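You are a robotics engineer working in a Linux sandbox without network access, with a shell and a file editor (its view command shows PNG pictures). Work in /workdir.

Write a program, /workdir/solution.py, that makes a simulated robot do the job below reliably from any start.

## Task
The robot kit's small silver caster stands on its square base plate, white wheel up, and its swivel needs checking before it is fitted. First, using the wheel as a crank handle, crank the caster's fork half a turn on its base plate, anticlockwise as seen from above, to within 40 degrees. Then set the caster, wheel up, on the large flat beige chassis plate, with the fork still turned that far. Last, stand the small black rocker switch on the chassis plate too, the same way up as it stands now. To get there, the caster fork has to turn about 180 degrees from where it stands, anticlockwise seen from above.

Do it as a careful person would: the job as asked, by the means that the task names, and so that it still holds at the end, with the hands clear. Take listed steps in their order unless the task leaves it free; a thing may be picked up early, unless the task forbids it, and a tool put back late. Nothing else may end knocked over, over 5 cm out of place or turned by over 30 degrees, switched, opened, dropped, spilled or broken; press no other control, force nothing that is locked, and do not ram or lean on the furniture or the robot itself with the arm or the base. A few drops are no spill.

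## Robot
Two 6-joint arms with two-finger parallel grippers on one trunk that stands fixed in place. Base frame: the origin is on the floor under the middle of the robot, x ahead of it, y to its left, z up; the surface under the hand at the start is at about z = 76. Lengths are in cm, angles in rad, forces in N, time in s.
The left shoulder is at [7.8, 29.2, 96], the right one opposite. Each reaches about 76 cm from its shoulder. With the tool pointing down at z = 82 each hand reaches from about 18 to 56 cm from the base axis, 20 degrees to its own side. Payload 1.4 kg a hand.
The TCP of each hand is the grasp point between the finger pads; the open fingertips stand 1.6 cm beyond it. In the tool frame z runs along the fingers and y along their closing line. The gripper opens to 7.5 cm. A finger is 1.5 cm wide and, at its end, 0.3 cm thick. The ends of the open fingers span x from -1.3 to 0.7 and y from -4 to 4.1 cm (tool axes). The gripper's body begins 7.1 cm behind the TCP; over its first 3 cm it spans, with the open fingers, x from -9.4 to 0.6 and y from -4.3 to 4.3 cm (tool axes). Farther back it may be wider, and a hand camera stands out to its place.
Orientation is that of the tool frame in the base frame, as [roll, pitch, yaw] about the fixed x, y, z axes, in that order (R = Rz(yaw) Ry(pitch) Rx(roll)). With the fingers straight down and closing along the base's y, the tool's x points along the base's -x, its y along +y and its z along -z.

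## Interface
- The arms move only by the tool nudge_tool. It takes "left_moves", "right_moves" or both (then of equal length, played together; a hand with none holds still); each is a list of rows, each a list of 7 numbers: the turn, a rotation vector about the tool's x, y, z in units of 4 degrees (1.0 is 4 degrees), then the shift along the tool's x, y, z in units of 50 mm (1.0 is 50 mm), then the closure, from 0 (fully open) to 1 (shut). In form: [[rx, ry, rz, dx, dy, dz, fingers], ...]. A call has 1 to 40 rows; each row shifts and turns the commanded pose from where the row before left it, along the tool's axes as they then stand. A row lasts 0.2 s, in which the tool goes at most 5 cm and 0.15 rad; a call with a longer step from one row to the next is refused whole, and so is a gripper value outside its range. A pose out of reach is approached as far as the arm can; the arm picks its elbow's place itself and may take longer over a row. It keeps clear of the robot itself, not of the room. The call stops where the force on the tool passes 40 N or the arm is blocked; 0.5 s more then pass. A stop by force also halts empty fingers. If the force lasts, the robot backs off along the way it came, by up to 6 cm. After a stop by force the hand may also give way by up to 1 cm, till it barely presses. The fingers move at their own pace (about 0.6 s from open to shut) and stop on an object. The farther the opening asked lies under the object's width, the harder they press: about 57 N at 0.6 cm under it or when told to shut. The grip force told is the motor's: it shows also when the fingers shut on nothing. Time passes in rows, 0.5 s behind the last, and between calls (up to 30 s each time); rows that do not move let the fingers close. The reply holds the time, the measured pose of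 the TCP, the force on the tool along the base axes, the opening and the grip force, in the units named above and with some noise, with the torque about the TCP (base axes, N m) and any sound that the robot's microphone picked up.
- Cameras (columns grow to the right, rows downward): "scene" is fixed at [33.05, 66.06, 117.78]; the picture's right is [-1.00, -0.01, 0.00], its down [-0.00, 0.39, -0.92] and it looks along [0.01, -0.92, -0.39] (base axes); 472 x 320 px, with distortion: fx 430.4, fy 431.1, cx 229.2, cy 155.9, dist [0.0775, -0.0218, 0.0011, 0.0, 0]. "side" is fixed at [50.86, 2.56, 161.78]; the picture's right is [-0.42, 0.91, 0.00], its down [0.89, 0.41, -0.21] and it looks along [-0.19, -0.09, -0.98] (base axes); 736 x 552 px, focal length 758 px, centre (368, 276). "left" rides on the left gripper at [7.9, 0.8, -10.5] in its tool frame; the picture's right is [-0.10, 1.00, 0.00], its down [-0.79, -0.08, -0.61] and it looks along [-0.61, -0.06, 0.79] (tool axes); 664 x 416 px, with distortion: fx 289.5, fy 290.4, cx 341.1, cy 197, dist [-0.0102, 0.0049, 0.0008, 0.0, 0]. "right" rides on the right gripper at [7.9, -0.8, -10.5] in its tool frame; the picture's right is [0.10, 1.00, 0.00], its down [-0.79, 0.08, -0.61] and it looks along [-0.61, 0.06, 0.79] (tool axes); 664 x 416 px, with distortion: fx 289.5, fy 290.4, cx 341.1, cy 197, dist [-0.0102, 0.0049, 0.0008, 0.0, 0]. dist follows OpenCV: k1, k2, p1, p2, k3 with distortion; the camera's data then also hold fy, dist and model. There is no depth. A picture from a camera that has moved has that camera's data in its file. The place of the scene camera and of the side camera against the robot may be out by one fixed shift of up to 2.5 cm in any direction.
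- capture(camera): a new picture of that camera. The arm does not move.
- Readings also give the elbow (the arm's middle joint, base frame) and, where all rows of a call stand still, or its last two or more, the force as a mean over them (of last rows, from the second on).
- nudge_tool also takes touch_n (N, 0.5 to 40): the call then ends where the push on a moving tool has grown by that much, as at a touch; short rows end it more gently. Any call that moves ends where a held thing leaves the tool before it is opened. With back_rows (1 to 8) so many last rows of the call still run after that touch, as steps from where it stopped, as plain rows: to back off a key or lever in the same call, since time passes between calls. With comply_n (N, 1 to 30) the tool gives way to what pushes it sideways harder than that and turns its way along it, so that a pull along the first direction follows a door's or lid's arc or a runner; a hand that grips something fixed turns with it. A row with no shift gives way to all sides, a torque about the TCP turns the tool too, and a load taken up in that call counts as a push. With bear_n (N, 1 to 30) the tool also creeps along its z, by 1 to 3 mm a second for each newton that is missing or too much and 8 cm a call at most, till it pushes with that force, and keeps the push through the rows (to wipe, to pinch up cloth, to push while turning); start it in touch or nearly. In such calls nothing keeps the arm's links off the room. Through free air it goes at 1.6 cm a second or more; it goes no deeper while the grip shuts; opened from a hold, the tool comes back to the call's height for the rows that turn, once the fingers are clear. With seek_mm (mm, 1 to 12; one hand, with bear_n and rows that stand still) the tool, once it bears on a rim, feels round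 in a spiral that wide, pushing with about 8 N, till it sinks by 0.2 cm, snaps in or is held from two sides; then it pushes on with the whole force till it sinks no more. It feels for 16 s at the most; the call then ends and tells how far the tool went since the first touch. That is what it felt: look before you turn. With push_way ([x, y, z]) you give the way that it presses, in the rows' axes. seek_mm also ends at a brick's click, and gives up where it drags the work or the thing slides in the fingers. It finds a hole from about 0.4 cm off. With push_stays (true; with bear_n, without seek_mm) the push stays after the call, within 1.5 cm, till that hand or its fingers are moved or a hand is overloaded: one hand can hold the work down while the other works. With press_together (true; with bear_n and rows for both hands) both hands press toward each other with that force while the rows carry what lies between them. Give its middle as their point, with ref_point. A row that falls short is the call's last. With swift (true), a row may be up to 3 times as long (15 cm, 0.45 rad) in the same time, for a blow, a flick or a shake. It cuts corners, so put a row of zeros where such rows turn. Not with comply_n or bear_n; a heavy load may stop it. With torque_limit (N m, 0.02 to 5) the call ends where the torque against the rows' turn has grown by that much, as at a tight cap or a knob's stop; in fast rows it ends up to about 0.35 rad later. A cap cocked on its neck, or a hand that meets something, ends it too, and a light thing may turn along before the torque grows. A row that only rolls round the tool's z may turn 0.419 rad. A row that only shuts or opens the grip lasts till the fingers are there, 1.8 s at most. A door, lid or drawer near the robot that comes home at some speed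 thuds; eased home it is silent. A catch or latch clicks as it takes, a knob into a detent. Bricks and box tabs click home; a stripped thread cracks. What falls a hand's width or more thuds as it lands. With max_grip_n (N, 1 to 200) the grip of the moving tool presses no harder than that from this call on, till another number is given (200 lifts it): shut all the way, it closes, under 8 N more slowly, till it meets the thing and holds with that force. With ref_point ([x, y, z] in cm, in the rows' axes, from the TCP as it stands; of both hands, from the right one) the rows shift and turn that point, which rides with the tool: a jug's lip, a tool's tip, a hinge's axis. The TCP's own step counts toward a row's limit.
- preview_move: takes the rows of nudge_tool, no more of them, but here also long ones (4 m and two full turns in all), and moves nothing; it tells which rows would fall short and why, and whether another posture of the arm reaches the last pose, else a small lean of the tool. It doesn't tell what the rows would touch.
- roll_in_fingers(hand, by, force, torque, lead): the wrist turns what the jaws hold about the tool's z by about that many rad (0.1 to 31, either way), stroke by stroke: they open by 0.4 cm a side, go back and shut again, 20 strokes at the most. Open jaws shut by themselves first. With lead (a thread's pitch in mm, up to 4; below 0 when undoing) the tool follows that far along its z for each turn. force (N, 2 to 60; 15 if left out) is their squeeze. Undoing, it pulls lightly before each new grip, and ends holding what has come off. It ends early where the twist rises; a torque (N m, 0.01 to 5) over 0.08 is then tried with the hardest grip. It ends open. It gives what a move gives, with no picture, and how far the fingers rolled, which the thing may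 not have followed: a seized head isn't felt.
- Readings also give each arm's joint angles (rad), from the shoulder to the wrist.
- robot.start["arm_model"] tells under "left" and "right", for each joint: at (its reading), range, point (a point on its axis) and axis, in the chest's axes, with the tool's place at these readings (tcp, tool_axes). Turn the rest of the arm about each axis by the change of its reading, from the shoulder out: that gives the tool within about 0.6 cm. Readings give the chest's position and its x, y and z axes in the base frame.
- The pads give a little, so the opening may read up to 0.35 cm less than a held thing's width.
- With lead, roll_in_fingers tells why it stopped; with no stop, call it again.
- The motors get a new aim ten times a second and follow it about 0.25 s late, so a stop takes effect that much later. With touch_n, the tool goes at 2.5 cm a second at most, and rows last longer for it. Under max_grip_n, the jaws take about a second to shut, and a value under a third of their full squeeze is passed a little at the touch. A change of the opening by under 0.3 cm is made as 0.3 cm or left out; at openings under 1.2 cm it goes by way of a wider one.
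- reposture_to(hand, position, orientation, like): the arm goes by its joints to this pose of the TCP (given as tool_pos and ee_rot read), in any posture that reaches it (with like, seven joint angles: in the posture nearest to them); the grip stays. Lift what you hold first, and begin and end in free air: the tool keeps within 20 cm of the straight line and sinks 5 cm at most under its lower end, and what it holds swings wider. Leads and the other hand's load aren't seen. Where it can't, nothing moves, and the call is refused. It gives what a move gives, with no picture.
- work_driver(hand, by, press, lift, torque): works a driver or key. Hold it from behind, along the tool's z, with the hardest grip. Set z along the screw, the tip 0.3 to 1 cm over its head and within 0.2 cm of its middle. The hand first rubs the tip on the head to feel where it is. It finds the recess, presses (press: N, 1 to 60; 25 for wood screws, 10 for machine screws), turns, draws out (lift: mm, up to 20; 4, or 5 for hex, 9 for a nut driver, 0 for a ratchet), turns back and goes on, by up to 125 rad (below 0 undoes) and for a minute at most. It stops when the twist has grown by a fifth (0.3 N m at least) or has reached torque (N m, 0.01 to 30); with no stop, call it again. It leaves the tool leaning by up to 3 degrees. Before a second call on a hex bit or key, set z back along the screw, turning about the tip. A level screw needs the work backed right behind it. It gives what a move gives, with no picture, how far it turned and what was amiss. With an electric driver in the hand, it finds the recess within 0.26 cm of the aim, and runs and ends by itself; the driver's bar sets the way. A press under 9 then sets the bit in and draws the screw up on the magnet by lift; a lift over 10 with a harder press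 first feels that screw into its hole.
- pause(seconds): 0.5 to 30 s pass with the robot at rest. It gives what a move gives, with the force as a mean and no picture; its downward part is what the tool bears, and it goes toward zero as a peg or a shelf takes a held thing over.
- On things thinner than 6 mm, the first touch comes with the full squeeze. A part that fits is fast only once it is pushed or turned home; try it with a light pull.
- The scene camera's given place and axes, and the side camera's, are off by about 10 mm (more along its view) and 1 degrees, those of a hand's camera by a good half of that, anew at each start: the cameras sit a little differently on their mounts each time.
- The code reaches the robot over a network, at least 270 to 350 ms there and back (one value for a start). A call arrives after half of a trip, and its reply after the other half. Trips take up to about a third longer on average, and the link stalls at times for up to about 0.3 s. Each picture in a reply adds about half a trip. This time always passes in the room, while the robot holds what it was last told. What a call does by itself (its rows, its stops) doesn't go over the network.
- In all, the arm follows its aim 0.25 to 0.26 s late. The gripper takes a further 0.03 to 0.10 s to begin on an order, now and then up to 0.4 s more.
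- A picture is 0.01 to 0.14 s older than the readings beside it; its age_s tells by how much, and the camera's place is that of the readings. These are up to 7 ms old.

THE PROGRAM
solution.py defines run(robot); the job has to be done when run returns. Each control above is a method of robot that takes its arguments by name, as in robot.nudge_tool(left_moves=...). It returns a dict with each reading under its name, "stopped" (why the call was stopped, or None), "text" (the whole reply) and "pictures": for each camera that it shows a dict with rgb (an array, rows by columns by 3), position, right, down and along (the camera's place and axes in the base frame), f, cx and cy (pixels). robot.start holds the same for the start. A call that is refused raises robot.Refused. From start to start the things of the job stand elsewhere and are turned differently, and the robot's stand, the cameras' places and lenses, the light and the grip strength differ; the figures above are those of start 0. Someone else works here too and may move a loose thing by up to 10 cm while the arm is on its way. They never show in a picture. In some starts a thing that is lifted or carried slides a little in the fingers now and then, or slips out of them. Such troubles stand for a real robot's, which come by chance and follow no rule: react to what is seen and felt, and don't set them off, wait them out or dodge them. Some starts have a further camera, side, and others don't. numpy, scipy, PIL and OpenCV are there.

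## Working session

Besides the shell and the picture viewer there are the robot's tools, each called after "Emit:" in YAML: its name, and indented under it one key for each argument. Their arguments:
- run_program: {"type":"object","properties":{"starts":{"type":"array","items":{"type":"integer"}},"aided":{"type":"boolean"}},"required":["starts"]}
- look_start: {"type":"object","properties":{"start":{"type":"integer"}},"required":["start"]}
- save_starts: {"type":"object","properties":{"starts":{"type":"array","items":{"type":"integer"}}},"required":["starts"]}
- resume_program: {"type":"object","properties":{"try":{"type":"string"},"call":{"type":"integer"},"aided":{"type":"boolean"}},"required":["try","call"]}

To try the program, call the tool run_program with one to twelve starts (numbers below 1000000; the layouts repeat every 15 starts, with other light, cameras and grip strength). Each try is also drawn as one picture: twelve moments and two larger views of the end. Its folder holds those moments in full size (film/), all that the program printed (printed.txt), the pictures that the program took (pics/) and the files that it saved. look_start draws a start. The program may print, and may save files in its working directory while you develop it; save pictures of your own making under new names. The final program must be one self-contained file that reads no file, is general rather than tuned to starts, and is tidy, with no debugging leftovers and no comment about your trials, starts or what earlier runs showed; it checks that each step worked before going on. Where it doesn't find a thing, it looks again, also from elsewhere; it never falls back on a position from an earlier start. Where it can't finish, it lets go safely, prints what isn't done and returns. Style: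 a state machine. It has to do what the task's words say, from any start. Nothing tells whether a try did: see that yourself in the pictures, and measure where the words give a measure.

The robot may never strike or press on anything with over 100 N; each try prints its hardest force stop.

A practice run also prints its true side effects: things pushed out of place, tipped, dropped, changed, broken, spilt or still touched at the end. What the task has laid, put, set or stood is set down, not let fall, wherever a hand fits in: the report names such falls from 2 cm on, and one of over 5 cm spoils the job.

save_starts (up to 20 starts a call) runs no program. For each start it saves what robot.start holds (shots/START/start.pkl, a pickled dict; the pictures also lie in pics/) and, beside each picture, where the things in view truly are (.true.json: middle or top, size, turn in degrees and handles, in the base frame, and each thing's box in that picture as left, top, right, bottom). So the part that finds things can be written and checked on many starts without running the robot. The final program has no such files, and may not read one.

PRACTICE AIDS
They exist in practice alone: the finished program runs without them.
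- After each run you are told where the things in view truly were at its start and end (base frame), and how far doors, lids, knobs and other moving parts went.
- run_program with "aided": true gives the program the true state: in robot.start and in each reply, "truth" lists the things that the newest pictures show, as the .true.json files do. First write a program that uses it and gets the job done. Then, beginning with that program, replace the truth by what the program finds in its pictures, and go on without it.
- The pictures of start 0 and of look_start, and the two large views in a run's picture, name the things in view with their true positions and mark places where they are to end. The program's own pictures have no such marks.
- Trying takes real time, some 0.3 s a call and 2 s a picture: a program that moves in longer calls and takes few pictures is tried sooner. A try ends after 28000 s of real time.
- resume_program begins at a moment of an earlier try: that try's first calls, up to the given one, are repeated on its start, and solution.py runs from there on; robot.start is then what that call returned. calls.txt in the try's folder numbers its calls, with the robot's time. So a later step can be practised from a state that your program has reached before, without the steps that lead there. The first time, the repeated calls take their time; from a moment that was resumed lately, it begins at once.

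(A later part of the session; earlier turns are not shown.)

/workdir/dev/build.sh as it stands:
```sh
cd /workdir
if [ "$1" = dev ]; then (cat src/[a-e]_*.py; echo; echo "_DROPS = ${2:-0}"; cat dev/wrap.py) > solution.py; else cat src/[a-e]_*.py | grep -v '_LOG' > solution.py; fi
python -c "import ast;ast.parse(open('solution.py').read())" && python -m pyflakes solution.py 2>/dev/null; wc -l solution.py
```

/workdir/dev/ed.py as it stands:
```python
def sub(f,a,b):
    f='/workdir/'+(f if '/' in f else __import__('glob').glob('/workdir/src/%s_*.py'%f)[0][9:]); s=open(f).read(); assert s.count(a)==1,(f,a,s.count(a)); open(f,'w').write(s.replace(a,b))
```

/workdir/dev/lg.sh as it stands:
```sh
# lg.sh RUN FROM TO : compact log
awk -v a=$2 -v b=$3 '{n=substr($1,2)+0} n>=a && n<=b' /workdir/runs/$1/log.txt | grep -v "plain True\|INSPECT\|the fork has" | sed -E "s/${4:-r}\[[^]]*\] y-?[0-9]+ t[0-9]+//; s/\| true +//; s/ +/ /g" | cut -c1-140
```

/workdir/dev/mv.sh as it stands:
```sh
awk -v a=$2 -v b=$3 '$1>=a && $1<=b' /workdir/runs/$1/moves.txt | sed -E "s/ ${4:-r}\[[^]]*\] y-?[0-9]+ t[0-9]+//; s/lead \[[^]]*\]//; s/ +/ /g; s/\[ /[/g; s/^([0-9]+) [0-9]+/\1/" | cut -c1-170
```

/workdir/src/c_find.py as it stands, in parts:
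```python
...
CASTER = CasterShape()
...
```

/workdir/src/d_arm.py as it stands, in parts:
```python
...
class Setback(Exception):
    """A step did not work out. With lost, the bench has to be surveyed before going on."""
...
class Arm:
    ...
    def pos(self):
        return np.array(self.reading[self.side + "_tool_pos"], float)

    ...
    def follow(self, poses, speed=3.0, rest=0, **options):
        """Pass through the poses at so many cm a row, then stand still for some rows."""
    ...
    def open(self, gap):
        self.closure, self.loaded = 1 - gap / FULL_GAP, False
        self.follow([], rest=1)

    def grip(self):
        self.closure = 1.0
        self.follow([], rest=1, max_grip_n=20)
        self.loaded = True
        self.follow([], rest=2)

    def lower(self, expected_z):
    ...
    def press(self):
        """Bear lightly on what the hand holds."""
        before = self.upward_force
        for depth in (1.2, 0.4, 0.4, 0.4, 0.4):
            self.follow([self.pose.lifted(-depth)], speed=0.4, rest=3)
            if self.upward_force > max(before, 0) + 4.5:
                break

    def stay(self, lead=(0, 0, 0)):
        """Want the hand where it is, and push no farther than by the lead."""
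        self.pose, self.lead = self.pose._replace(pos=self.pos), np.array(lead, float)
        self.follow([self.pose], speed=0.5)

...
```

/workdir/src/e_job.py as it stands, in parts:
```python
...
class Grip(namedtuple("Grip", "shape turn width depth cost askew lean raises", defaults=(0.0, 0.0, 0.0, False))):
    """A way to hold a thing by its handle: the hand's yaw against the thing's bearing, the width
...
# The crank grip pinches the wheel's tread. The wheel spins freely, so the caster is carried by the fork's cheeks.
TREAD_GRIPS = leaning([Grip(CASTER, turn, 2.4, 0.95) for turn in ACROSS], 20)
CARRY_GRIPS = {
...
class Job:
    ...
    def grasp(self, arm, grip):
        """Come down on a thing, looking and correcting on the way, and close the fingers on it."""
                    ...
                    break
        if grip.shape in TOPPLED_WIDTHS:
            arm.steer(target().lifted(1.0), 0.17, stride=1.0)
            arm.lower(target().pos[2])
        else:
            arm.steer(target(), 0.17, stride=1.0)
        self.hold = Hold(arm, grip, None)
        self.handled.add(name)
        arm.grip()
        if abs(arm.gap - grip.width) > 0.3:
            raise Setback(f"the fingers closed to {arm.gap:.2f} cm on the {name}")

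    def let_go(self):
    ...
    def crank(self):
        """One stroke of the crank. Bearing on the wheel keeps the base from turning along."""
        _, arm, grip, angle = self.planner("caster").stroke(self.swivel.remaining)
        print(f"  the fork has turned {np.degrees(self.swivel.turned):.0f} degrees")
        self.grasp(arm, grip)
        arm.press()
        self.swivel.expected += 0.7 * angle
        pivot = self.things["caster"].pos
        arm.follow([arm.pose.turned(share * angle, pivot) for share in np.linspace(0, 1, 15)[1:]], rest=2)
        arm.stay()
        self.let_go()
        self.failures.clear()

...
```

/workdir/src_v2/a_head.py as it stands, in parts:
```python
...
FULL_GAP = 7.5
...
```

View /workdir/v/s.png

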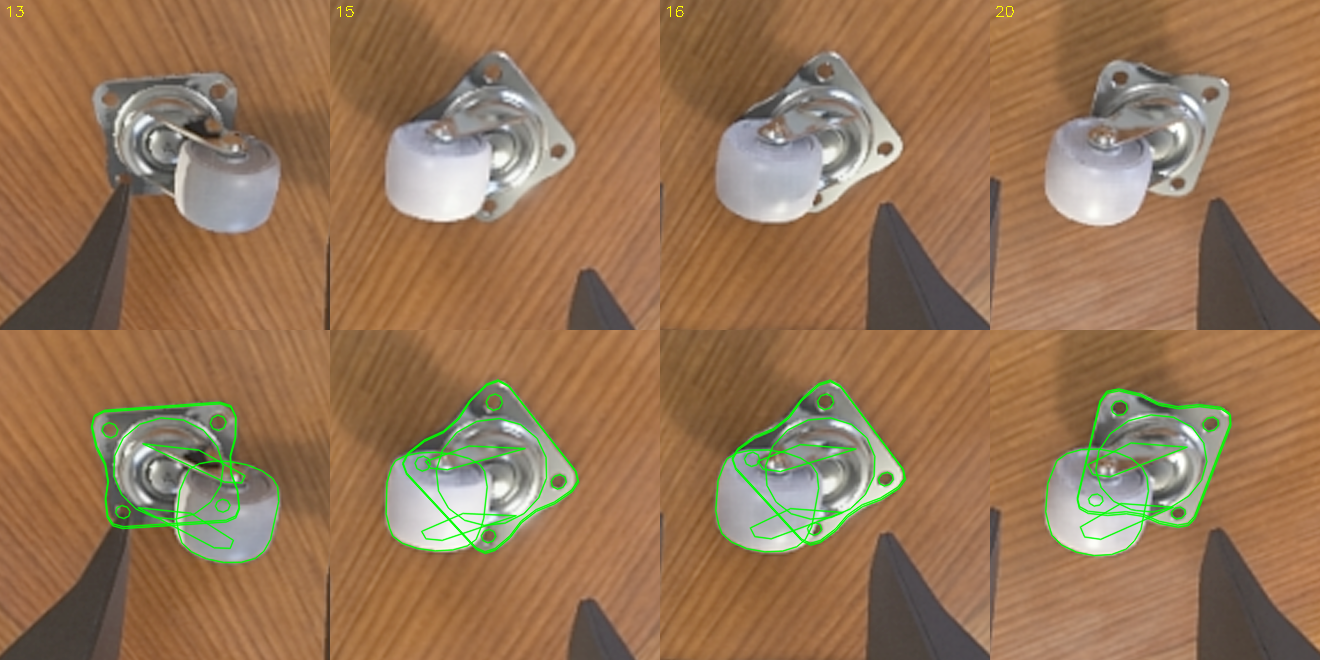

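```bash
cd /workdir && cat dev/ed.py && rm -rf src_v3 && cp -r src src_v3 && python - <<'E'
exec(open('dev/ed.py').read())
sub('d','''    def grip(self):
        self.closure = 1.0
        self.follow([], rest=1, max_grip_n=20)
        self.loaded = True
        self.follow([], rest=2)
''','''    def grip(self, width):
        """Close on a thing; at first to just under its width, so that a bad grip can't fling it."""
        self.closure = 1 - (width - 0.5) / FULL_GAP
        self.follow([], rest=1, max_grip_n=20)
        self.follow([], rest=2)
        if abs(self.gap - width) > 0.3:
            raise Setback(f"the {self.side} fingers closed to {self.gap:.2f} cm instead of {width} cm")
        self.closure, self.loaded = 1.0, True
        self.follow([], rest=2)
''')
sub('e','''        arm.grip()
        if abs(arm.gap - grip.width) > 0.3:
            raise Setback(f"the fingers closed to {arm.gap:.2f} cm on the {name}")
''','''        arm.grip(grip.width)
''')
sub('e','''        self.grasp(arm, grip)
        arm.press()
''','''        self.grasp(arm, grip)
        unpressed_z = arm.aim_pos[2]
        arm.press()
''')
sub('e','''        arm.stay()
        self.let_go()
''','''        arm.stay(lead=(0, 0, unpressed_z - arm.pos[2]))
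        self.let_go()
''')
sub('e','''Grip(CASTER, turn, 2.4, 0.95)''','''Grip(CASTER, turn, 2.4, 1.0)''')
E
sh dev/build.sh dev 0
```

```text
def sub(f,a,b):
    f='/workdir/'+(f if '/' in f else __import__('glob').glob('/workdir/src/%s_*.py'%f)[0][9:]); s=open(f).read(); assert s.count(a)==1,(f,a,s.count(a)); open(f,'w').write(s.replace(a,b))
1359 solution.py
```

Emit:
run_program:
  starts: [78,79,80,81,86,88,90,92]
  aided: true

```text
start 78: the program ran to its end; ended at 381 s after 235 calls; force stops 0; side effects: none; picture: runs/017_start78/film.png
truly, at the start (base frame, cm): caster fork middle [50.5, -9.0, 76.7], turned to -0.0 degrees (shut 0.0, open 360.0); caster middle [50.4, -8.9, 76.1], turned -125.0 degrees; chassis plate middle [47.0, -19.6, 76.1], turned -1.0 degrees; rocker switch middle [52.6, -3.2, 76.7], turned 15.0 degrees; caster wheel middle [51.3, -10.1, 78.0], turned to 0.0 degrees (shut 0.0, open 360.0); rocker middle [52.6, -3.2, 77.5], turned to 11.0 degrees (shut 11.0, open -11.0); wire offcut middle [68.8, -13.2, 77.5], turned -104.0 degrees; wire offcut middle [70.0, -13.5, 77.5], turned -92.0 degrees; steel parts dish middle [70.0, -13.5, 78.1], turned -90.0 degrees; wire offcut middle [71.2, -13.8, 77.5], turned -80.0 degrees
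truly, at the end (base frame, cm): caster fork middle [45.5, -19.4, 77.0], turned to 178.6 degrees (shut 0.0, open 360.0); caster middle [45.6, -19.4, 76.4], turned -82.0 degrees; chassis plate middle [46.9, -19.6, 76.1], turned -2.0 degrees; rocker switch middle [52.3, -19.6, 77.0], turned 15.0 degrees; caster wheel middle [44.1, -19.1, 78.4], turned to -105.0 degrees (shut 0.0, open 360.0); pliers middle [51.8, -56.8, 76.8], turned -20.0 degrees; rocker middle [52.3, -19.6, 77.8], turned to 11.0 degrees (shut 11.0, open -11.0); sponge middle [46.0, -71.0, 77.6]; battery lead middle [68.6, 29.8, 76.2]; AA battery middle [70.3, 41.2, 76.7], turned 0.0 degrees; AA battery middle [70.3, 42.6, 76.7], turned 0.0 degrees; AA battery middle [70.3, 44.1, 76.7], turned 0.0 degrees; 9 volt battery middle [70.7, 37.3, 76.8], turned -90.0 degrees; AA battery middle [70.3, 45.5, 76.7], turned 0.0 degrees; red lead middle [69.7, 50.8, 77.1]; solder reel middle [72.2, -42.6, 77.3], turned -90.0 degrees
truly, parts that move: caster fork turns from 0 (shut) to 360 (open) degrees: -0 at the start, -0 to 180.2 on the way, 178.6 at the end; caster wheel turns from 0 (shut) to 360 (open) degrees: 0 at the start, -210.7 to 1.4 on the way, -105 at the end; rocker turns from 11 (shut) to -11 (open) degrees: 11 at the start, 11 to 11 on the way, 11 at the end; sprung contact slides from 0 (shut) to 3 (open) mm: 0 at the start, 0 to 0 on the way, 0 at the end; test key slides from 0 (shut) to 3 (open) mm: -0 at the start, -0 to -0 on the way, -0 at the end; ribbon end turns from 0 (shut) to 75 (open) degrees: -0 at the start, -0 to -0 on the way, -0 at the end; ribbon end turns from 0 (shut) to 75 (open) degrees: -0 at the start, -0 to -0 on the way, -0 at the end; ribbon span turns from 0 (shut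) to 75 (open) degrees: -0.8 at the start, -0.8 to -0.8 on the way, -0.8 at the end
SURVEY CRANK 0 (r10) SB: the caster has been moved; CRANK 10 (r0) CRANK 46 (r5) CRANK 86 (r5) CRANK 129 (r5) CASTER (r10) SWITCH (r20) CHECK Done: the fork is turned by 179 degrees; both parts stand on the plate. cpu 33

start 79: the program ran to its end; ended at 370 s after 236 calls; force stops 0; side effects: none; picture: runs/017_start79/film.png
truly, at the start (base frame, cm): caster fork middle [42.2, 5.9, 76.7], turned to -0.0 degrees (shut 0.0, open 360.0); caster middle [42.3, 6.0, 76.1], turned 171.0 degrees; chassis plate middle [44.6, -20.4, 76.1], turned 105.0 degrees; rocker switch middle [48.1, 0.5, 76.7], turned 136.0 degrees; caster wheel middle [41.6, 4.6, 78.0], turned to 0.0 degrees (shut 0.0, open 360.0); rocker middle [48.1, 0.5, 77.5], turned to 11.0 degrees (shut 11.0, open -11.0); sprung contact middle [65.0, 11.2, 78.9], slid to 0.0 (shut 0.0, open 0.3); test key middle [65.6, 5.6, 78.3], slid to -0.0 (shut 0.0, open 0.3); battery clip middle [64.0, 26.2, 76.3], turned -95.0 degrees; cell tester middle [67.5, 8.2, 77.6], turned -90.0 degrees; battery lead middle [63.6, 29.8, 76.2]; ribbon end middle [67.7, 22.2, 76.3], turned to -0.0 degrees (shut 0.0, open 75.0); ribbon end middle [67.8, 23.7, 76.3], turned to -0.0 degrees (shut 0.0, open 75.0); ribbon span middle [70.6, 22.8, 76.4], turned to -0.8 degrees (shut 0.0, open 75.0); cross screwdriver middle [70.0, -0.5, 77.5], turned -4.0 degrees; barrel plug middle [66.4, 32.5, 76.4], turned -89.0 degrees
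truly, at the end (base frame, cm): caster fork middle [46.4, -21.6, 77.0], turned to 168.8 degrees (shut 0.0, open 360.0); caster middle [46.3, -21.7, 76.4], turned 168.0 degrees; chassis plate middle [44.6, -20.4, 76.1], turned 105.0 degrees; rocker switch middle [43.6, -14.5, 77.0], turned -178.0 degrees; pliers middle [46.8, -56.8, 76.8], turned -20.0 degrees; caster wheel middle [47.3, -20.5, 78.3], turned to -189.3 degrees (shut 0.0, open 360.0); rocker middle [43.5, -14.5, 77.8], turned to 11.0 degrees (shut 11.0, open -11.0); sponge middle [41.0, -71.0, 77.6]; battery lead middle [63.6, 29.8, 76.2]; battery clip middle [64.0, 26.2, 76.3], turned -95.0 degrees; solder reel middle [67.2, -42.6, 77.3], turned -90.0 degrees; barrel plug middle [66.4, 32.5, 76.4], turned -89.0 degrees; soldering tile middle [66.5, -31.5, 76.3], turned -88.0 degrees; servo plug middle [68.8, 30.8, 76.1], turned -80.0 degrees; ribbon end middle [67.8, 23.7, 76.3], turned to -0.0 degrees (shut 0.0, open 75.0); ribbon end middle [67.7, 22.2, 76.3], turned to -0.0 degrees (shut 0.0, open 75.0)
truly, parts that move: caster fork turns from 0 (shut) to 360 (open) degrees: -0 at the start, -0 to 177.9 on the way, 168.8 at the end; caster wheel turns from 0 (shut) to 360 (open) degrees: 0 at the start, -200.4 to 0 on the way, -189.3 at the end; rocker turns from 11 (shut) to -11 (open) degrees: 11 at the start, 11 to 11 on the way, 11 at the end; sprung contact slides from 0 (shut) to 3 (open) mm: 0 at the start, 0 to 0 on the way, 0 at the end; test key slides from 0 (shut) to 3 (open) mm: -0 at the start, -0 to -0 on the way, -0 at the end; ribbon end turns from 0 (shut) to 75 (open) degrees: -0 at the start, -0 to -0 on the way, -0 at the end; ribbon end turns from 0 (shut) to 75 (open) degrees: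 -0 at the start, -0 to -0 on the way, -0 at the end; ribbon span turns from 0 (shut) to 75 (open) degrees: -0.8 at the start, -0.8 to -0.8 on the way, -0.8 at the end
SURVEY CRANK 0 (l5) CRANK 61 (l0) CRANK 119 (l5) CASTER (r15) SB: the right arm has lost what it held; CASTER (r20) SWITCH (r5) SB: the switch needs another grip; SWITCH (r15) CHECK Done: the fork is turned by 172 degrees; both parts stand on the plate. cpu 33

start 80: the program ran to its end; ended at 422 s after 270 calls; force stops 0; side effects: none; picture: runs/017_start80/film.png
truly, at the start (base frame, cm): caster fork middle [54.9, -0.8, 76.7], turned to -0.0 degrees (shut 0.0, open 360.0); caster middle [54.8, -0.8, 76.1], turned -75.0 degrees; chassis plate middle [46.2, -18.7, 76.1], turned 157.0 degrees; rocker switch middle [38.8, 10.4, 76.7], turned 19.0 degrees; rocker middle [38.8, 10.4, 77.5], turned to 11.0 degrees (shut 11.0, open -11.0); caster wheel middle [56.3, -0.9, 78.0], turned to 0.0 degrees (shut 0.0, open 360.0); steel parts dish middle [70.0, -13.5, 78.1], turned -90.0 degrees
truly, at the end (base frame, cm): caster fork middle [48.8, -19.4, 77.0], turned to 180.1 degrees (shut 0.0, open 360.0); caster middle [48.9, -19.4, 76.4], turned -71.0 degrees; chassis plate middle [46.2, -18.7, 76.1], turned 157.0 degrees; rocker switch middle [41.6, -16.5, 77.0], turned 18.0 degrees; caster wheel middle [47.4, -19.4, 78.3], turned to -193.6 degrees (shut 0.0, open 360.0); rocker middle [41.7, -16.5, 77.8], turned to 11.0 degrees (shut 11.0, open -11.0); pliers middle [51.8, -56.8, 76.8], turned -20.0 degrees; sponge middle [46.0, -71.0, 77.6]; battery lead middle [68.6, 29.8, 76.2]; AA battery middle [70.3, 41.2, 76.7], turned 0.0 degrees; AA battery middle [70.3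, 42.6, 76.7], turned 0.0 degrees; AA battery middle [70.3, 44.1, 76.7], turned 0.0 degrees; 9 volt battery middle [70.7, 37.3, 76.8], turned -90.0 degrees; AA battery middle [70.3, 45.5, 76.7], turned 0.0 degrees; red lead middle [69.7, 50.8, 77.1]; solder reel middle [72.2, -42.6, 77.3], turned -90.0 degrees
truly, parts that move: caster fork turns from 0 (shut) to 360 (open) degrees: -0 at the start, -2.7 to 180.1 on the way, 180.1 at the end; rocker turns from 11 (shut) to -11 (open) degrees: 11 at the start, 11 to 11 on the way, 11 at the end; caster wheel turns from 0 (shut) to 360 (open) degrees: 0 at the start, -195.2 to 13.9 on the way, -193.6 at the end; test key slides from 0 (shut) to 3 (open) mm: -0 at the start, -0 to -0 on the way, -0 at the end; ribbon end turns from 0 (shut) to 75 (open) degrees: -0 at the start, -0 to -0 on the way, -0 at the end; ribbon end turns from 0 (shut) to 75 (open) degrees: -0 at the start, -0 to -0 on the way, -0 at the end; sprung contact slides from 0 (shut) to 3 (open) mm: 0 at the start, 0 to 0 on the way, 0 at the end; ribbon span turns from 0 (shut) to 75 (open) degrees: -0.8 at the start, -0.8 to -0.8 on the way, -0.8 at the end
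SURVEY MAKE_ROOM (r30) CRANK -2 (r0) CRANK 62 (r5) CRANK 112 (r5) CRANK 150 (r5) CASTER (r10) SWITCH (r15) CHECK Done: the fork is turned by 179 degrees; both parts stand on the plate. cpu 32

start 81: the program ran to its end; ended at 481 s after 297 calls; force stops 0; side effects: none; picture: runs/017_start81/film.png
truly, at the start (base frame, cm): caster fork middle [46.6, 11.2, 76.7], turned to -0.0 degrees (shut 0.0, open 360.0); caster middle [46.6, 11.1, 76.1], turned 35.0 degrees; chassis plate middle [47.3, -11.9, 76.1], turned 83.0 degrees; rocker switch middle [47.1, 5.7, 76.7], turned -70.0 degrees; caster wheel middle [46.1, 12.5, 78.0], turned to 0.0 degrees (shut 0.0, open 360.0); rocker middle [47.1, 5.7, 77.5], turned to 11.0 degrees (shut 11.0, open -11.0); wire offcut middle [63.8, -8.2, 77.5], turned -104.0 degrees; sprung contact middle [65.0, 16.2, 78.9], slid to 0.0 (shut 0.0, open 0.3); wire offcut middle [65.0, -8.5, 77.5], turned -92.0 degrees; steel parts dish middle [65.0, -8.5, 78.1], turned -90.0 degrees; battery clip middle [64.0, 31.2, 76.3], turned -95.0 degrees; wire offcut middle [66.2, -8.8, 77.5], turned -80.0 degrees; test key middle [65.6, 10.6, 78.3], slid to -0.0 (shut 0.0, open 0.3); battery lead middle [63.6, 34.8, 76.2]; cell tester middle [67.5, 13.2, 77.6], turned -90.0 degrees; ribbon end middle [67.7, 27.2, 76.3], turned to -0.0 degrees (shut 0.0, open 75.0)
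truly, at the end (base frame, cm): caster fork middle [46.7, -13.1, 77.0], turned to 182.7 degrees (shut 0.0, open 360.0); caster middle [46.7, -13.0, 76.4], turned 25.0 degrees; chassis plate middle [47.3, -11.5, 76.1], turned 82.0 degrees; rocker switch middle [47.8, -6.2, 77.0], turned -52.0 degrees; pliers middle [46.8, -51.8, 76.8], turned -20.0 degrees; sponge middle [41.0, -66.0, 77.6]; caster wheel middle [47.0, -14.5, 78.4], turned to 992.5 degrees (shut 0.0, open 360.0); battery clip middle [64.0, 31.2, 76.3], turned -95.0 degrees; kitchen scale tare button middle [50.4, -70.5, 77.9], slid to -0.0 (shut 0.0, open 0.2); solder reel middle [67.2, -37.6, 77.3], turned -90.0 degrees; kitchen scale middle [59.0, -65.0, 76.9], turned -90.0 degrees; rocker middle [47.8, -6.2, 77.8], turned to 11.0 degrees (shut 11.0, open -11.0); soldering tile middle [66.5, -26.5, 76.3], turned -88.0 degrees; ribbon end middle [67.8, 28.7, 76.3], turned to -0.0 degrees (shut 0.0, open 75.0); ribbon end middle [67.7, 27.2, 76.3], turned to -0.0 degrees (shut 0.0, open 75.0); sprung contact middle [65.0, 16.2, 78.9], slid to 0.0 (shut 0.0, open 0.3)
truly, parts that move: caster fork turns from 0 (shut) to 360 (open) degrees: -0 at the start, -6 to 183.9 on the way, 182.7 at the end; caster wheel turns from 0 (shut) to 360 (open) degrees: 0 at the start, -20 to 992.8 on the way, 992.5 at the end; rocker turns from 11 (shut) to -11 (open) degrees: 11 at the start, 11 to 11 on the way, 11 at the end; sprung contact slides from 0 (shut) to 3 (open) mm: 0 at the start, 0 to 0 on the way, 0 at the end; test key slides from 0 (shut) to 3 (open) mm: -0 at the start, -0 to -0 on the way, -0 at the end; ribbon end turns from 0 (shut) to 75 (open) degrees: -0 at the start, -0 to -0 on the way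, -0 at the end; ribbon end turns from 0 (shut) to 75 (open) degrees: -0 at the start, -0 to -0 on the way, -0 at the end; ribbon end turns from 0 (shut) to 75 (open) degrees: -0 at the start, -0 to -0 on the way, -0 at the end
SURVEY MAKE_ROOM (l5) CRANK -4 (l0) CRANK 50 (l0) CRANK 122 (l0) CRANK 129 (l0) CRANK 150 (l0) CASTER (r15) SWITCH (l25) ? CHECK Done: the fork is turned by 186 degrees; both parts stand on the plate. cpu 41

start 86: the program ran to its end; ended at 436 s after 250 calls; force stops 0; side effects: none; picture: runs/017_start86/film.png
truly, at the start (base frame, cm): caster fork middle [37.0, 11.8, 76.7], turned to -0.0 degrees (shut 0.0, open 360.0); caster middle [37.1, 11.9, 76.1], turned 168.0 degrees; chassis plate middle [45.4, -20.3, 76.1], turned 178.0 degrees; rocker switch middle [35.9, -5.2, 76.7], turned 65.0 degrees; rocker middle [35.9, -5.2, 77.5], turned to 11.0 degrees (shut 11.0, open -11.0); caster wheel middle [36.4, 10.6, 78.0], turned to 0.0 degrees (shut 0.0, open 360.0); wire offcut middle [63.8, -13.2, 77.5], turned -104.0 degrees; wire offcut middle [65.0, -13.5, 77.5], turned -92.0 degrees; steel parts dish middle [65.0, -13.5, 78.1], turned -90.0 degrees; wire offcut middle [66.2, -13.8, 77.5], turned -80.0 degrees; soldering tile middle [66.5, -31.5, 76.3], turned -88.0 degrees; test key middle [65.6, 5.6, 78.3], slid to -0.0 (shut 0.0, open 0.3); cross screwdriver middle [70.0, -0.5, 77.5], turned -4.0 degrees; cell tester middle [67.5, 8.2, 77.6], turned -90.0 degrees; battery clip middle [64.0, 26.2, 76.3], turned -95.0 degrees; battery lead middle [63.6, 29.8, 76.2]
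truly, at the end (base frame, cm): caster fork middle [47.6, -20.4, 77.0], turned to 167.6 degrees (shut 0.0, open 360.0); caster middle [47.5, -20.5, 76.4], turned 152.0 degrees; chassis plate middle [45.4, -20.3, 76.1], turned 178.0 degrees; rocker switch middle [39.5, -19.9, 77.0], turned 79.0 degrees; rocker middle [39.5, -19.9, 77.8], turned to 11.0 degrees (shut 11.0, open -11.0); pliers middle [46.8, -56.8, 76.8], turned -20.0 degrees; caster wheel middle [48.7, -19.7, 78.3], turned to 527.5 degrees (shut 0.0, open 360.0); sponge middle [41.0, -71.0, 77.6]; AA battery middle [65.3, 41.2, 76.7], turned 0.0 degrees; AA battery middle [65.3, 42.6, 76.7], turned 0.0 degrees; AA battery middle [65.3, 44.1, 76.7], turned 0.0 degrees; battery lead middle [63.6, 29.8, 76.2]; 9 volt battery middle [65.7, 37.3, 76.8], turned -90.0 degrees; AA battery middle [65.3, 45.5, 76.7], turned 0.0 degrees; red lead middle [64.7, 50.8, 77.1]; solder reel middle [67.2, -42.6, 77.3], turned -90.0 degrees
truly, parts that move: caster fork turns from 0 (shut) to 360 (open) degrees: -0 at the start, -24.2 to 171.3 on the way, 167.6 at the end; rocker turns from 11 (shut) to -11 (open) degrees: 11 at the start, 11 to 11 on the way, 11 at the end; caster wheel turns from 0 (shut) to 360 (open) degrees: 0 at the start, 0 to 721.4 on the way, 527.5 at the end; test key slides from 0 (shut) to 3 (open) mm: -0 at the start, -0 to -0 on the way, -0 at the end; ribbon end turns from 0 (shut) to 75 (open) degrees: -0 at the start, -0 to -0 on the way, -0 at the end; ribbon end turns from 0 (shut) to 75 (open) degrees: -0 at the start, -0 to -0 on the way, -0 at the end; ribbon end turns from 0 (shut) to 75 (open) degrees: -0 at the start, -0 to -0 on the way, -0 at the end; sprung contact slides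 from 0 (shut) to 3 (open) mm: 0 at the start, 0 to 0 on the way, 0 at the end
SURVEY CRANK 0 (l0) SB: the caster is not where it was; SURVEY CRANK -23 (r5) CRANK 26 (l5) CRANK 70 (l0) CRANK 125 (l0) CASTER (r15) SWITCH (r0) CHECK Done: the fork is turned by 168 degrees; both parts stand on the plate. cpu 39

start 88: the program ran to its end; ended at 391 s after 246 calls; force stops 0; side effects: none; picture: runs/017_start88/film.png
truly, at the start (base frame, cm): caster fork middle [53.1, 16.7, 76.7], turned to -0.0 degrees (shut 0.0, open 360.0); caster middle [53.0, 16.8, 76.1], turned -120.0 degrees; chassis plate middle [50.4, -11.4, 76.1], turned -72.0 degrees; rocker switch middle [42.0, 9.4, 76.7], turned 7.0 degrees; rocker middle [42.0, 9.4, 77.5], turned to 11.0 degrees (shut 11.0, open -11.0); caster wheel middle [54.0, 15.7, 78.0], turned to 0.0 degrees (shut 0.0, open 360.0); battery clip middle [69.0, 26.2, 76.3], turned -95.0 degrees; battery lead middle [68.6, 29.8, 76.2]; sprung contact middle [70.0, 11.2, 78.9], slid to 0.0 (shut 0.0, open 0.3); wire offcut middle [68.8, -13.2, 77.5], turned -104.0 degrees; wire offcut middle [70.0, -13.5, 77.5], turned -92.0 degrees; steel parts dish middle [70.0, -13.5, 78.1], turned -90.0 degrees; ribbon end middle [72.7, 22.2, 76.3], turned to -0.0 degrees (shut 0.0, open 75.0); test key middle [70.6, 5.6, 78.3], slid to -0.0 (shut 0.0, open 0.3); ribbon end middle [72.8, 23.7, 76.3], turned to -0.0 degrees (shut 0.0, open 75.0); wire offcut middle [71.2, -13.8, 77.5], turned -80.0 degrees
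truly, at the end (base frame, cm): caster fork middle [50.0, -8.2, 77.0], turned to 170.4 degrees (shut 0.0, open 360.0); caster middle [50.1, -8.3, 76.4], turned -106.0 degrees; chassis plate middle [50.5, -11.7, 76.1], turned -72.0 degrees; rocker switch middle [52.1, -17.6, 77.0], turned 7.0 degrees; pliers middle [51.8, -56.8, 76.8], turned -20.0 degrees; rocker middle [52.1, -17.6, 77.8], turned to 11.0 degrees (shut 11.0, open -11.0); sponge middle [46.0, -71.0, 77.6]; caster wheel middle [49.0, -7.3, 78.3], turned to 166.1 degrees (shut 0.0, open 360.0); battery lead middle [68.6, 29.8, 76.2]; battery clip middle [69.0, 26.2, 76.3], turned -95.0 degrees; solder reel middle [72.2, -42.6, 77.3], turned -90.0 degrees; barrel plug middle [71.4, 32.5, 76.4], turned -89.0 degrees; soldering tile middle [71.5, -31.5, 76.3], turned -88.0 degrees
truly, parts that move: caster fork turns from 0 (shut) to 360 (open) degrees: -0 at the start, -0.6 to 178 on the way, 170.4 at the end; rocker turns from 11 (shut) to -11 (open) degrees: 11 at the start, 11 to 11 on the way, 11 at the end; caster wheel turns from 0 (shut) to 360 (open) degrees: 0 at the start, -73.6 to 167.1 on the way, 166.1 at the end; sprung contact slides from 0 (shut) to 3 (open) mm: 0 at the start, 0 to 0 on the way, 0 at the end; ribbon end turns from 0 (shut) to 75 (open) degrees: -0 at the start, -0 to -0 on the way, -0 at the end; test key slides from 0 (shut) to 3 (open) mm: -0 at the start, -0 to -0 on the way, -0 at the end; ribbon end turns from 0 (shut) to 75 (open) degrees: -0 at the start, -0 to -0 on the way, -0 at the end; ribbon span turns from 0 (shut) to 75 (open) degrees: -0.8 at the start, -0.8 to -0.7 on the way, -0.8 at the end
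SURVEY CRANK 0 (l10) CRANK 51 (l10) CRANK 106 (l10) CRANK 133 (l5) CASTER (l25) SWITCH (r20) CHECK Done: the fork is turned by 172 degrees; both parts stand on the plate. cpu 34

start 90: the program ran to its end; ended at 375 s after 232 calls; force stops 0; side effects: none; picture: runs/017_start90/film.png
truly, at the start (base frame, cm): caster fork middle [41.4, 8.0, 76.7], turned to -0.0 degrees (shut 0.0, open 360.0); caster middle [41.3, 8.1, 76.1], turned -110.0 degrees; chassis plate middle [45.4, -6.8, 76.1], turned -71.0 degrees; rocker switch middle [49.5, 9.6, 76.7], turned 27.0 degrees; caster wheel middle [42.5, 7.2, 78.0], turned to 0.0 degrees (shut 0.0, open 360.0); rocker middle [49.5, 9.6, 77.5], turned to 11.0 degrees (shut 11.0, open -11.0); wire offcut middle [63.8, -8.2, 77.5], turned -104.0 degrees; wire offcut middle [65.0, -8.5, 77.5], turned -92.0 degrees; steel parts dish middle [65.0, -8.5, 78.1], turned -90.0 degrees; wire offcut middle [66.2, -8.8, 77.5], turned -80.0 degrees; test key middle [65.6, 10.6, 78.3], slid to -0.0 (shut 0.0, open 0.3); cross screwdriver middle [70.0, 4.5, 77.5], turned -4.0 degrees; soldering tile middle [66.5, -26.5, 76.3], turned -88.0 degrees; cell tester middle [67.5, 13.2, 77.6], turned -90.0 degrees
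truly, at the end (base frame, cm): caster fork middle [43.7, -2.9, 77.0], turned to 175.2 degrees (shut 0.0, open 360.0); caster middle [43.9, -3.0, 76.4], turned -109.0 degrees; chassis plate middle [45.4, -6.8, 76.1], turned -71.0 degrees; rocker switch middle [47.3, -12.6, 77.0], turned 27.0 degrees; pliers middle [46.8, -51.7, 76.8], turned -20.0 degrees; sponge middle [41.0, -66.0, 77.6]; rocker middle [47.3, -12.6, 77.8], turned to 11.0 degrees (shut 11.0, open -11.0); battery lead middle [63.6, 34.8, 76.2]; 9 volt battery middle [65.7, 42.3, 76.8], turned -90.0 degrees; AA battery middle [65.3, 46.2, 76.7], turned 0.0 degrees; AA battery middle [65.3, 47.7, 76.7], turned 0.0 degrees; AA battery middle [65.3, 49.1, 76.7], turned 0.0 degrees; solder reel middle [67.2, -37.6, 77.3], turned -90.0 degrees; kitchen scale tare button middle [50.4, -70.5, 77.9], slid to -0.0 (shut 0.0, open 0.2); AA battery middle [65.3, 50.5, 76.7], turned 0.0 degrees; barrel plug middle [66.4, 37.5, 76.4], turned -89.0 degrees
truly, parts that move: caster fork turns from 0 (shut) to 360 (open) degrees: -0 at the start, -0 to 179.7 on the way, 175.2 at the end; caster wheel turns from 0 (shut) to 360 (open) degrees: 0 at the start, -557.3 to 0 on the way, -556.4 at the end; rocker turns from 11 (shut) to -11 (open) degrees: 11 at the start, 11 to 11 on the way, 11 at the end; test key slides from 0 (shut) to 3 (open) mm: -0 at the start, -0 to -0 on the way, -0 at the end; ribbon end turns from 0 (shut) to 75 (open) degrees: -0 at the start, -0 to -0 on the way, -0 at the end; ribbon end turns from 0 (shut) to 75 (open) degrees: -0 at the start, -0 to -0 on the way, -0 at the end; ribbon span turns from 0 (shut) to 75 (open) degrees: -0.8 at the start, -0.8 to -0.7 on the way, -0.7 at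 the end; sprung contact slides from 0 (shut) to 3 (open) mm: 0 at the start, 0 to 0 on the way, 0 at the end
SURVEY CRANK 0 (l0) CRANK 58 (l0) CRANK 119 (l0) CASTER (l15) SWITCH (l10) SWITCH (r10) CHECK Done: the fork is turned by 173 degrees; both parts stand on the plate. cpu 29

start 92: the program ran to its end; ended at 465 s after 295 calls; force stops 0; side effects: none; picture: runs/017_start92/film.png
truly, at the start (base frame, cm): caster fork middle [58.9, 14.2, 76.7], turned to -0.0 degrees (shut 0.0, open 360.0); caster middle [59.0, 14.1, 76.1], turned 70.0 degrees; chassis plate middle [46.1, -17.8, 76.1], turned 27.0 degrees; rocker switch middle [49.3, 12.2, 76.7], turned -148.0 degrees; rocker middle [49.3, 12.2, 77.5], turned to 11.0 degrees (shut 11.0, open -11.0); caster wheel middle [57.8, 15.0, 78.0], turned to 0.0 degrees (shut 0.0, open 360.0); steel parts dish middle [70.0, -8.5, 78.1], turned -90.0 degrees; soldering tile middle [71.5, -26.5, 76.3], turned -88.0 degrees; sprung contact middle [70.0, 16.2, 78.9], slid to 0.0 (shut 0.0, open 0.3); battery clip middle [69.0, 31.2, 76.3], turned -95.0 degrees; pliers middle [51.8, -51.8, 76.8], turned -20.0 degrees; test key middle [70.6, 10.6, 78.3], slid to -0.0 (shut 0.0, open 0.3); cross screwdriver middle [75.0, 4.5, 77.5], turned -4.0 degrees; battery lead middle [68.6, 34.8, 76.2]
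truly, at the end (base frame, cm): caster fork middle [44.6, -18.6, 77.0], turned to 182.9 degrees (shut 0.0, open 360.0); caster middle [44.5, -18.5, 76.4], turned 62.0 degrees; chassis plate middle [46.1, -17.8, 76.1], turned 27.0 degrees; rocker switch middle [51.3, -15.3, 77.0], turned -149.0 degrees; pliers middle [51.8, -51.8, 76.8], turned -20.0 degrees; caster wheel middle [45.6, -19.5, 78.4], turned to -133.8 degrees (shut 0.0, open 360.0); sponge middle [46.0, -66.0, 77.6]; rocker middle [51.3, -15.3, 77.8], turned to 11.0 degrees (shut 11.0, open -11.0); battery lead middle [68.6, 34.8, 76.2]; kitchen scale tare button middle [55.4, -70.5, 77.9], slid to -0.0 (shut 0.0, open 0.2); battery clip middle [69.0, 31.2, 76.3], turned -95.0 degrees; 9 volt battery middle [70.7, 42.3, 76.8], turned -90.0 degrees; AA battery middle [70.3, 46.2, 76.7], turned 0.0 degrees; AA battery middle [70.3, 47.6, 76.7], turned 0.0 degrees; AA battery middle [70.3, 49.1, 76.7], turned 0.0 degrees; AA battery middle [70.3, 50.5, 76.7], turned 0.0 degrees
truly, parts that move: caster fork turns from 0 (shut) to 360 (open) degrees: -0 at the start, -0 to 183.6 on the way, 182.9 at the end; rocker turns from 11 (shut) to -11 (open) degrees: 11 at the start, 11 to 11 on the way, 11 at the end; caster wheel turns from 0 (shut) to 360 (open) degrees: 0 at the start, -135.3 to 90.4 on the way, -133.8 at the end; sprung contact slides from 0 (shut) to 3 (open) mm: 0 at the start, 0 to 0 on the way, 0 at the end; test key slides from 0 (shut) to 3 (open) mm: -0 at the start, -0 to -0 on the way, -0 at the end; kitchen scale tare button slides from 0 (shut) to 2 (open) mm: -0 at the start, -0 to -0 on the way, -0 at the end; ribbon end turns from 0 (shut) to 75 (open) degrees: -0 at the start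, -0 to -0 on the way, -0 at the end; ribbon end turns from 0 (shut) to 75 (open) degrees: -0 at the start, -0 to -0 on the way, -0 at the end
SURVEY MAKE_ROOM (l20) CRANK 8 (r5) CRANK 59 (r0) CRANK 127 (r5) CASTER (r5) SWITCH (l10) SWITCH (r15) CHECK Done: the fork is turned by 182 degrees; both parts stand on the plate. cpu 33
```

```bash
cd /workdir && sh dev/lg.sh 017_start86 0 75 r | cut -c1-150; sh dev/mv.sh 017_start86 23 40; echo; sh dev/lg.sh 017_start78 0 50 r | cut -c1-150
```

```text
[0] SURVEY
[20] plate 7 (array([ 45.25, -20. ]), 179) [0.76 1. ] ([45.4, -20.3], 178.0)
[20] survey caster [36.69 12.07 75.97] [242. -11.] sc 1.13 mg 0.15 switch [35.5 -5.02 76.27] [67.] sc 1.28 mg 1.28 (array([ 45.25, -20. ]), 
[23] look 8 l z85.8 caster [36.84 11.95 76.01] [242. -11.] sc 1.16 mg 0.15 c[37.1, 11.9, 76.1] y168 t0 f-0
[23] CRANK
[23] grasp left caster turn 90 askew 0 lean 0 width 2.4
[27] look 9 l z83.8 caster [36.82 12.02 76.08] [244. -12.] sc 1.16 mg 0.14 c[37.1, 11.9, 76.1] y168 t0 f-0
[30] look 10 l z81.6 caster [36.82 12.02 76.08] [244. -12.] sc 1.16 mg 0.14 c[41.4, 4.3, 76.1] y138 t0 f-22
[30] setback: the caster is not where it was
[32] SURVEY
[51] plate 18 (array([ 45., -20.]), 178) [0.74 1. ] ([45.4, -20.3], 178.0)
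[51] survey caster [41.16 4.43 76.06] [189. 139.] sc 1.18 mg 0.14 switch [35.52 -4.75 76.2 ] [64.] sc 1.22 mg 0.64 (array([ 45., -20.]), 178
[54] look 19 r z85.3 caster [41.35 4.42 76.04] [190. 139.] sc 1.14 mg 0.18 c[41.4, 4.3, 76.1] y138 t0 f-22
[54] CRANK
[54] grasp right caster turn -90 askew 0 lean 5 width 2.4
[58] look 20 r z83.8 caster [41.23 4.71 76.15] [188. 138.] sc 1.15 mg 0.19 c[41.4, 4.3, 76.1] y138 t0 f-22
[61] look 21 r z81.7 caster [41.19 4.62 75.96] [188. 138.] sc 1.14 mg 0.19 c[41.4, 4.3, 76.1] y138 t0 f-22
[67] gripped [39.46 4.23 78.69] 2.43 c[41.1, 4.3, 76.1] y138 t0 f-24
24 l open<grasp pos [37.06 12.06 85.8 ] err [0.37 -0.01 0.5 ] rot [-0.6 -0.5 -0.1] F [0.15 0.23 1.42] gap 4.5 c[37.1, 11.9, 76.1] y168 t0 f-0 
25 l travel<grasp pos [36.48 10.64 84.14] err [0.33 0.02 0.33] rot [-0.4 -0.5 0.8] F [0.1 0.5 2.2] gap 4.5 c[37.1, 11.9, 76.1] y168 t0 f-0 
26 l steer<grasp pos [36.18 10.71 83.82] err [0.03 0.09 0.01] rot [-0.2 -0.3 0.7] F [2.9 -0.7 1.1] gap 4.5 c[37.1, 11.9, 76.1] y168 t0 f-0 
28 l steer<grasp pos [36.35 10.6 82.77] err [0.19 -0.05 0.12] rot [-0.4 -0.4 -0.1] F [-2.1 1.7 2.1] gap 4.5 c[37.1, 11.9, 76.1] y168 t0 f-0 
29 l steer<grasp pos [36.12 10.78 81.57] err [-0.05 0.11 0.09] rot [-0.4 -0.4 -0.2] F [-3.8 1.7 1.2] gap 4.5 c[40.2, 6.4, 76.1] y155 t0 f-17 
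31 l stay<get_clear pos [36.02 10.93 81.6 ] err [-0.1 0.15 0.03] rot [-0.1 -0. -0.2] F [-6.6 4.6 0.5] gap 4.5 c[41.4, 4.3, 76.1] y138 t0 f-22 
32 l get_clear<run pos [35.91 11.05 83.24] err [-0.21 0.27 -0.73] rot [0.5 0.9 -0. ] F [0.1 0.3 -2. ] gap 4.5 c[41.4, 4.3, 76.1] y138 t0 f-22 
33 l open<survey pos [35.96 11.03 83.29] err [-0.16 0.25 -0.68] rot [0.5 0.9 -0. ] F [-0.37 -0.45 -1.77] gap 0.6 c[41.4, 4.3, 76.1] y138 t0 f-22 
34 l travel<survey pos [30.38 14.01 94.04] err [0.38 0.01 0.04] rot [-0.4 -0.2 -0.4] F [2.3 -2.2 1.1] gap 0.6 c[41.4, 4.3, 76.1] y138 t0 f-22 
36 l travel<survey pos [39.87 9.96 94.12] err [-0.13 -0.04 0.12] rot [-0.1 -0.4 0.2] F [-4.6 1.9 -1.7] gap 0.6 c[41.4, 4.3, 76.1] y138 t0 f-22 
38 l travel<survey pos [39.07 -3.85 94.28] err [0.07 0.15 0.28] rot [-0.4 0.1 -0.1] F [-6.2 6.5 -3.4] gap 0.6 c[41.4, 4.3, 76.1] y138 t0 f-22 
40 l travel<survey pos [30.17 -5.82 93.6 ] err [0.17 0.18 -0.4 ] rot [0.5 0.8 -0.1] F [3. -4.4 1.6] gap 0.6 c[41.4, 4.3, 76.1] y138 t0 f-22 

[0] SURVEY
[20] plate 7 (array([ 47.25, -19.5 ]), -1) [0.74 1. ] ([47.0, -19.6], -1.0)
[20] survey caster [50.09 -9.11 76.49] [307. 55.] sc 1.15 mg 0.10 switch [53.31 -3.15 75.52] [13.] sc 1.22 mg 0.61 (array([ 47.25, -19.5 ]),
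[22] look 8 r z85.6 caster [50.41 -9.08 76.28] [308. 55.] sc 1.14 mg 0.16 c[50.4, -8.9, 76.1] y-125 t0 f-0
[22] CRANK
[22] grasp right caster turn 90 askew 0 lean 10 width 2.4
[26] look 9 r z84.1 caster [50.77 -8.89 76.2 ] [308. 54.] sc 1.19 mg 0.13 c[50.4, -8.9, 76.1] y-125 t0 f-0
[30] look 10 r z81.5 caster [ 47.46 -11.5 76.12] [353. 92.] sc 1.21 mg 0.21 c[47.1, -11.6, 76.1] y-89 t0 f10
[30] setback: the caster has been moved
[34] look 11 r z85.9 caster [ 47.42 -11.52 76.26] [354. 92.] sc 1.20 mg 0.23 c[47.1, -11.6, 76.1] y-89 t0 f10
[34] CRANK
[34] grasp right caster turn 90 askew 0 lean 0 width 2.4
[38] look 12 r z84.1 caster [ 47.58 -11.2 76.23] [354. 92.] sc 1.19 mg 0.13 c[47.1, -11.6, 76.1] y-89 t0 f10
[41] look 13 r z81.7 caster [ 47.55 -11.21 76.27] [353. 91.] sc 1.14 mg 0.15 c[47.1, -11.6, 76.1] y-89 t0 f10
[48] gripped [ 49.13 -11.32 79.38] 2.43 c[47.2, -11.7, 76.1] y-87 t0 f6
```

```bash
cd /workdir && sh dev/lg.sh 017_start81 110 200 r | cut -c1-130 | grep -v look; grep -h "grip<\|crank\|open<let" runs/017_start81/moves.txt | sed -E "s/ r\[[^]]*\] y-?[0-9]+ t[0-9]+//; s/lead \[[^]]*\]//; s/ +/ /g; s/\[ /[/g; s/^([0-9]+) [0-9]+/\1/; s/rot \[[^]]*\]//" | awk '$1>110 && $1<175' | cut -c1-150
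```

```text
[122] gripped [36.57 8.79 78.94] 2.42 c[37.5, 8.9, 76.1] y34 t0 f122
[132] CRANK
[132] grasp left caster turn 90 askew 0 lean 0 width 2.4
[147] gripped [35.65 9.31 79.08] 2.42 c[36.5, 9.5, 76.1] y40 t1 f117
[157] CRANK
[157] grasp left caster turn 90 askew 0 lean 0 width 2.4
[173] gripped [35.89 9.03 79.15] 2.42 c[36.1, 9.5, 76.1] y43 t0 f145
[184] CARRY_CASTER
[184] grasp right caster turn 180 askew 0 lean 15 width 1.9
[200] gripped [37.05 7.64 78.85] 1.88 c[36.0, 9.8, 76.1] y42 t0 f180
120 l grip<grasp pos [36.57 8.8 78.94] err [-0.18 -0.1 -0.19]  F [0.78 0.01 1.22] gap 2.42 c[37.5, 8.9, 76.1] y34 t0 f122 
121 l grip<grasp pos [36.57 8.79 78.94] err [-0.18 -0.11 -0.19]  F [0.15 1.07 1.55] gap 2.42 c[37.5, 8.9, 76.1] y34 t0 f122 
122 l grip<grasp pos [36.57 8.79 78.94] err [-0.18 -0.11 -0.19]  F [-0.05 1.08 1.48] gap 2.42 c[37.5, 8.9, 76.1] y34 t0 f122 
123 l press<crank pos [36.63 8.78 78.62] err [-0.12 -0.12 0.69]  F [-0.03 0.67 5.13] gap 2.42 c[37.5, 8.9, 76.1] y34 t0 f123 
124 l press<crank pos [36.65 8.82 78.57] err [-0.1 -0.08 1.04]  F [-0.66 0.38 6.32] gap 2.42 c[37.5, 8.9, 76.1] y34 t0 f123 
125 l crank<run pos [38.03 8.3 78.35] err [-0.14 -0.33 0.82]  F [3.52 -2.93 6.27] gap 2.44 c[37.5, 8.9, 76.1] y34 t0 f179 
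126 l stay<crank pos [38. 8.26 78.4 ] err [-0.03 -0.04 0.05]  F [1.3 -1.2 -0.3] gap 2.42 c[37.5, 8.9, 76.1] y34 t0 f180 
127 l open<let_go pos [38. 8.23 78.43] err [-0.03 -0.07 0.08]  F [2.52 -1.52 -1. ] gap 5.03 c[36.9, 9.3, 76.1] y36 t0 f106 
145 l grip<grasp pos [35.65 9.31 79.08] err [0.01 -0.03 -0.06]  F [0.85 -0.06 -0.02] gap 2.42 c[36.5, 9.5, 76.1] y40 t1 f117 
146 l grip<grasp pos [35.65 9.31 79.08] err [0.01 -0.03 -0.06]  F [0.57 0.13 0.47] gap 2.42 c[36.5, 9.5, 76.1] y40 t1 f117 
147 l grip<grasp pos [35.65 9.31 79.08] err [0.01 -0.03 -0.06]  F [0.33 0.05 0.25] gap 2.42 c[36.5, 9.5, 76.1] y40 t1 f117 
148 l press<crank pos [35.68 9.27 78.86] err [0.04 -0.07 0.92]  F [-0.02 0.49 4.41] gap 2.42 c[36.5, 9.5, 76.1] y40 t1 f118 
149 l press<crank pos [35.69 9.3 78.72] err [0.05 -0.04 1.18]  F [-0.71 0.6 5.25] gap 2.42 c[36.5, 9.5, 76.1] y40 t0 f117 
150 l crank<run pos [36.83 8.83 78.38] err [-0.05 -0.2 0.84]  F [4.21 -2.61 4.49] gap 2.44 c[36.5, 9.5, 76.1] y40 t0 f167 
151 l stay<crank pos [36.75 8.79 78.56] err [-0.08 -0.04 0.18]  F [0.7 -0.4 -0.8] gap 2.42 c[36.5, 9.5, 76.1] y40 t0 f167 
152 l open<let_go pos [36.63 8.87 78.58] err [-0.2 0.04 0.2 ]  F [0.47 -0.7 -1.06] gap 5.03 c[36.1, 9.8, 76.1] y41 t0 f142 
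171 l grip<grasp pos [35.89 9.03 79.15] err [0.07 -0.06 0.13]  F [-3.36 1.68 0.93] gap 2.42 c[36.0, 9.5, 76.1] y43 t0 f145 
172 l grip<grasp pos [35.89 9.03 79.15] err [0.07 -0.06 0.13]  F [-3.26 2.17 1.31] gap 2.42 c[36.0, 9.5, 76.1] y43 t0 f145 
173 l grip<grasp pos [35.89 9.03 79.15] err [0.07 -0.06 0.13]  F [-3.7 2.03 1.23] gap 2.42 c[36.1, 9.5, 76.1] y43 t0 f145 
174 l press<crank pos [35.95 9.04 78.68] err [0.13 -0.05 0.86]  F [-0.62 0.25 4.47] gap 2.42 c[36.1, 9.5, 76.1] y43 t0 f145 
```

```bash
cd /workdir && cat > dev/s1.py <<'E'
# per crank stroke: z at grip, sink, fork change in stroke, fork change at release, base change
import re,glob,sys,numpy as np
for d in sorted(glob.glob('runs/0*')):
    if int(d[5:8])<int(sys.argv[1]): continue
    try: L=open(d+'/moves.txt').read().splitlines()
    except: continue
    R=[]
    for l in L:
        m=re.match(r'(\d+) \d+ (\w) (\S+) pos \[([^]]*)\].*gap (\S+) +c\[([^]]*)\] y(-?\d+) t(\d+).* f(-?\d+)',l)
        if m: R.append(dict(n=int(m[1]),arm=m[2],who=m[3],p=np.array(m[4].split(),float),gap=float(m[5]),c=np.array(m[6].split(','),float),y=int(m[7]),t=int(m[8]),f=int(m[9])))
    out=[]
    for i,r in enumerate(R):
        if r['who'].startswith('crank<'):
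            g=max(j for j in range(i) if R[j]['who'].startswith('grip'))
            e=i+1
            while e+1<len(R) and ('let_go' in R[e+1]['who'] or 'crank' in R[e+1]['who']): e+=1
            if e>=len(R): continue
            rel=R[e]['f']-r['f']
            out.append('%s%.1f:%+d%s'%(r['arm'],R[g]['p'][2]-r['p'][2],r['f']-R[g]['f'],'(%+d@%d)'%(rel,r['n']) if abs(rel)>7 else ''))
    print(d[5:].replace('_start','/'),' '.join(out))
E
python dev/s1.py 11; grep -h "fingers closed" runs/01*/log.txt /dev/null | wc -l; grep "fingers closed" runs/01*/log.txt
```

```text
6
runs/011_start52/log.txt:[40]   setback: the fingers closed to 0.00 cm on the caster
runs/011_start52/log.txt:[60]   setback: the fingers closed to 0.00 cm on the caster
runs/013_start55/log.txt:[238]   setback: the fingers closed to 0.00 cm on the caster
runs/013_start55/log.txt:[303]   setback: the fingers closed to 0.00 cm on the caster
runs/013_start55/log.txt:[328]   setback: the fingers closed to 0.00 cm on the caster
runs/016_start77/log.txt:[110]   setback: the fingers closed to 1.00 cm on the casterTraceback (most recent call last):
  File "/workdir/dev/s1.py", line 14, in <module>
    g=max(j for j in range(i) if R[j]['who'].startswith('grip'))
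ValueError: max() iterable argument is empty
```

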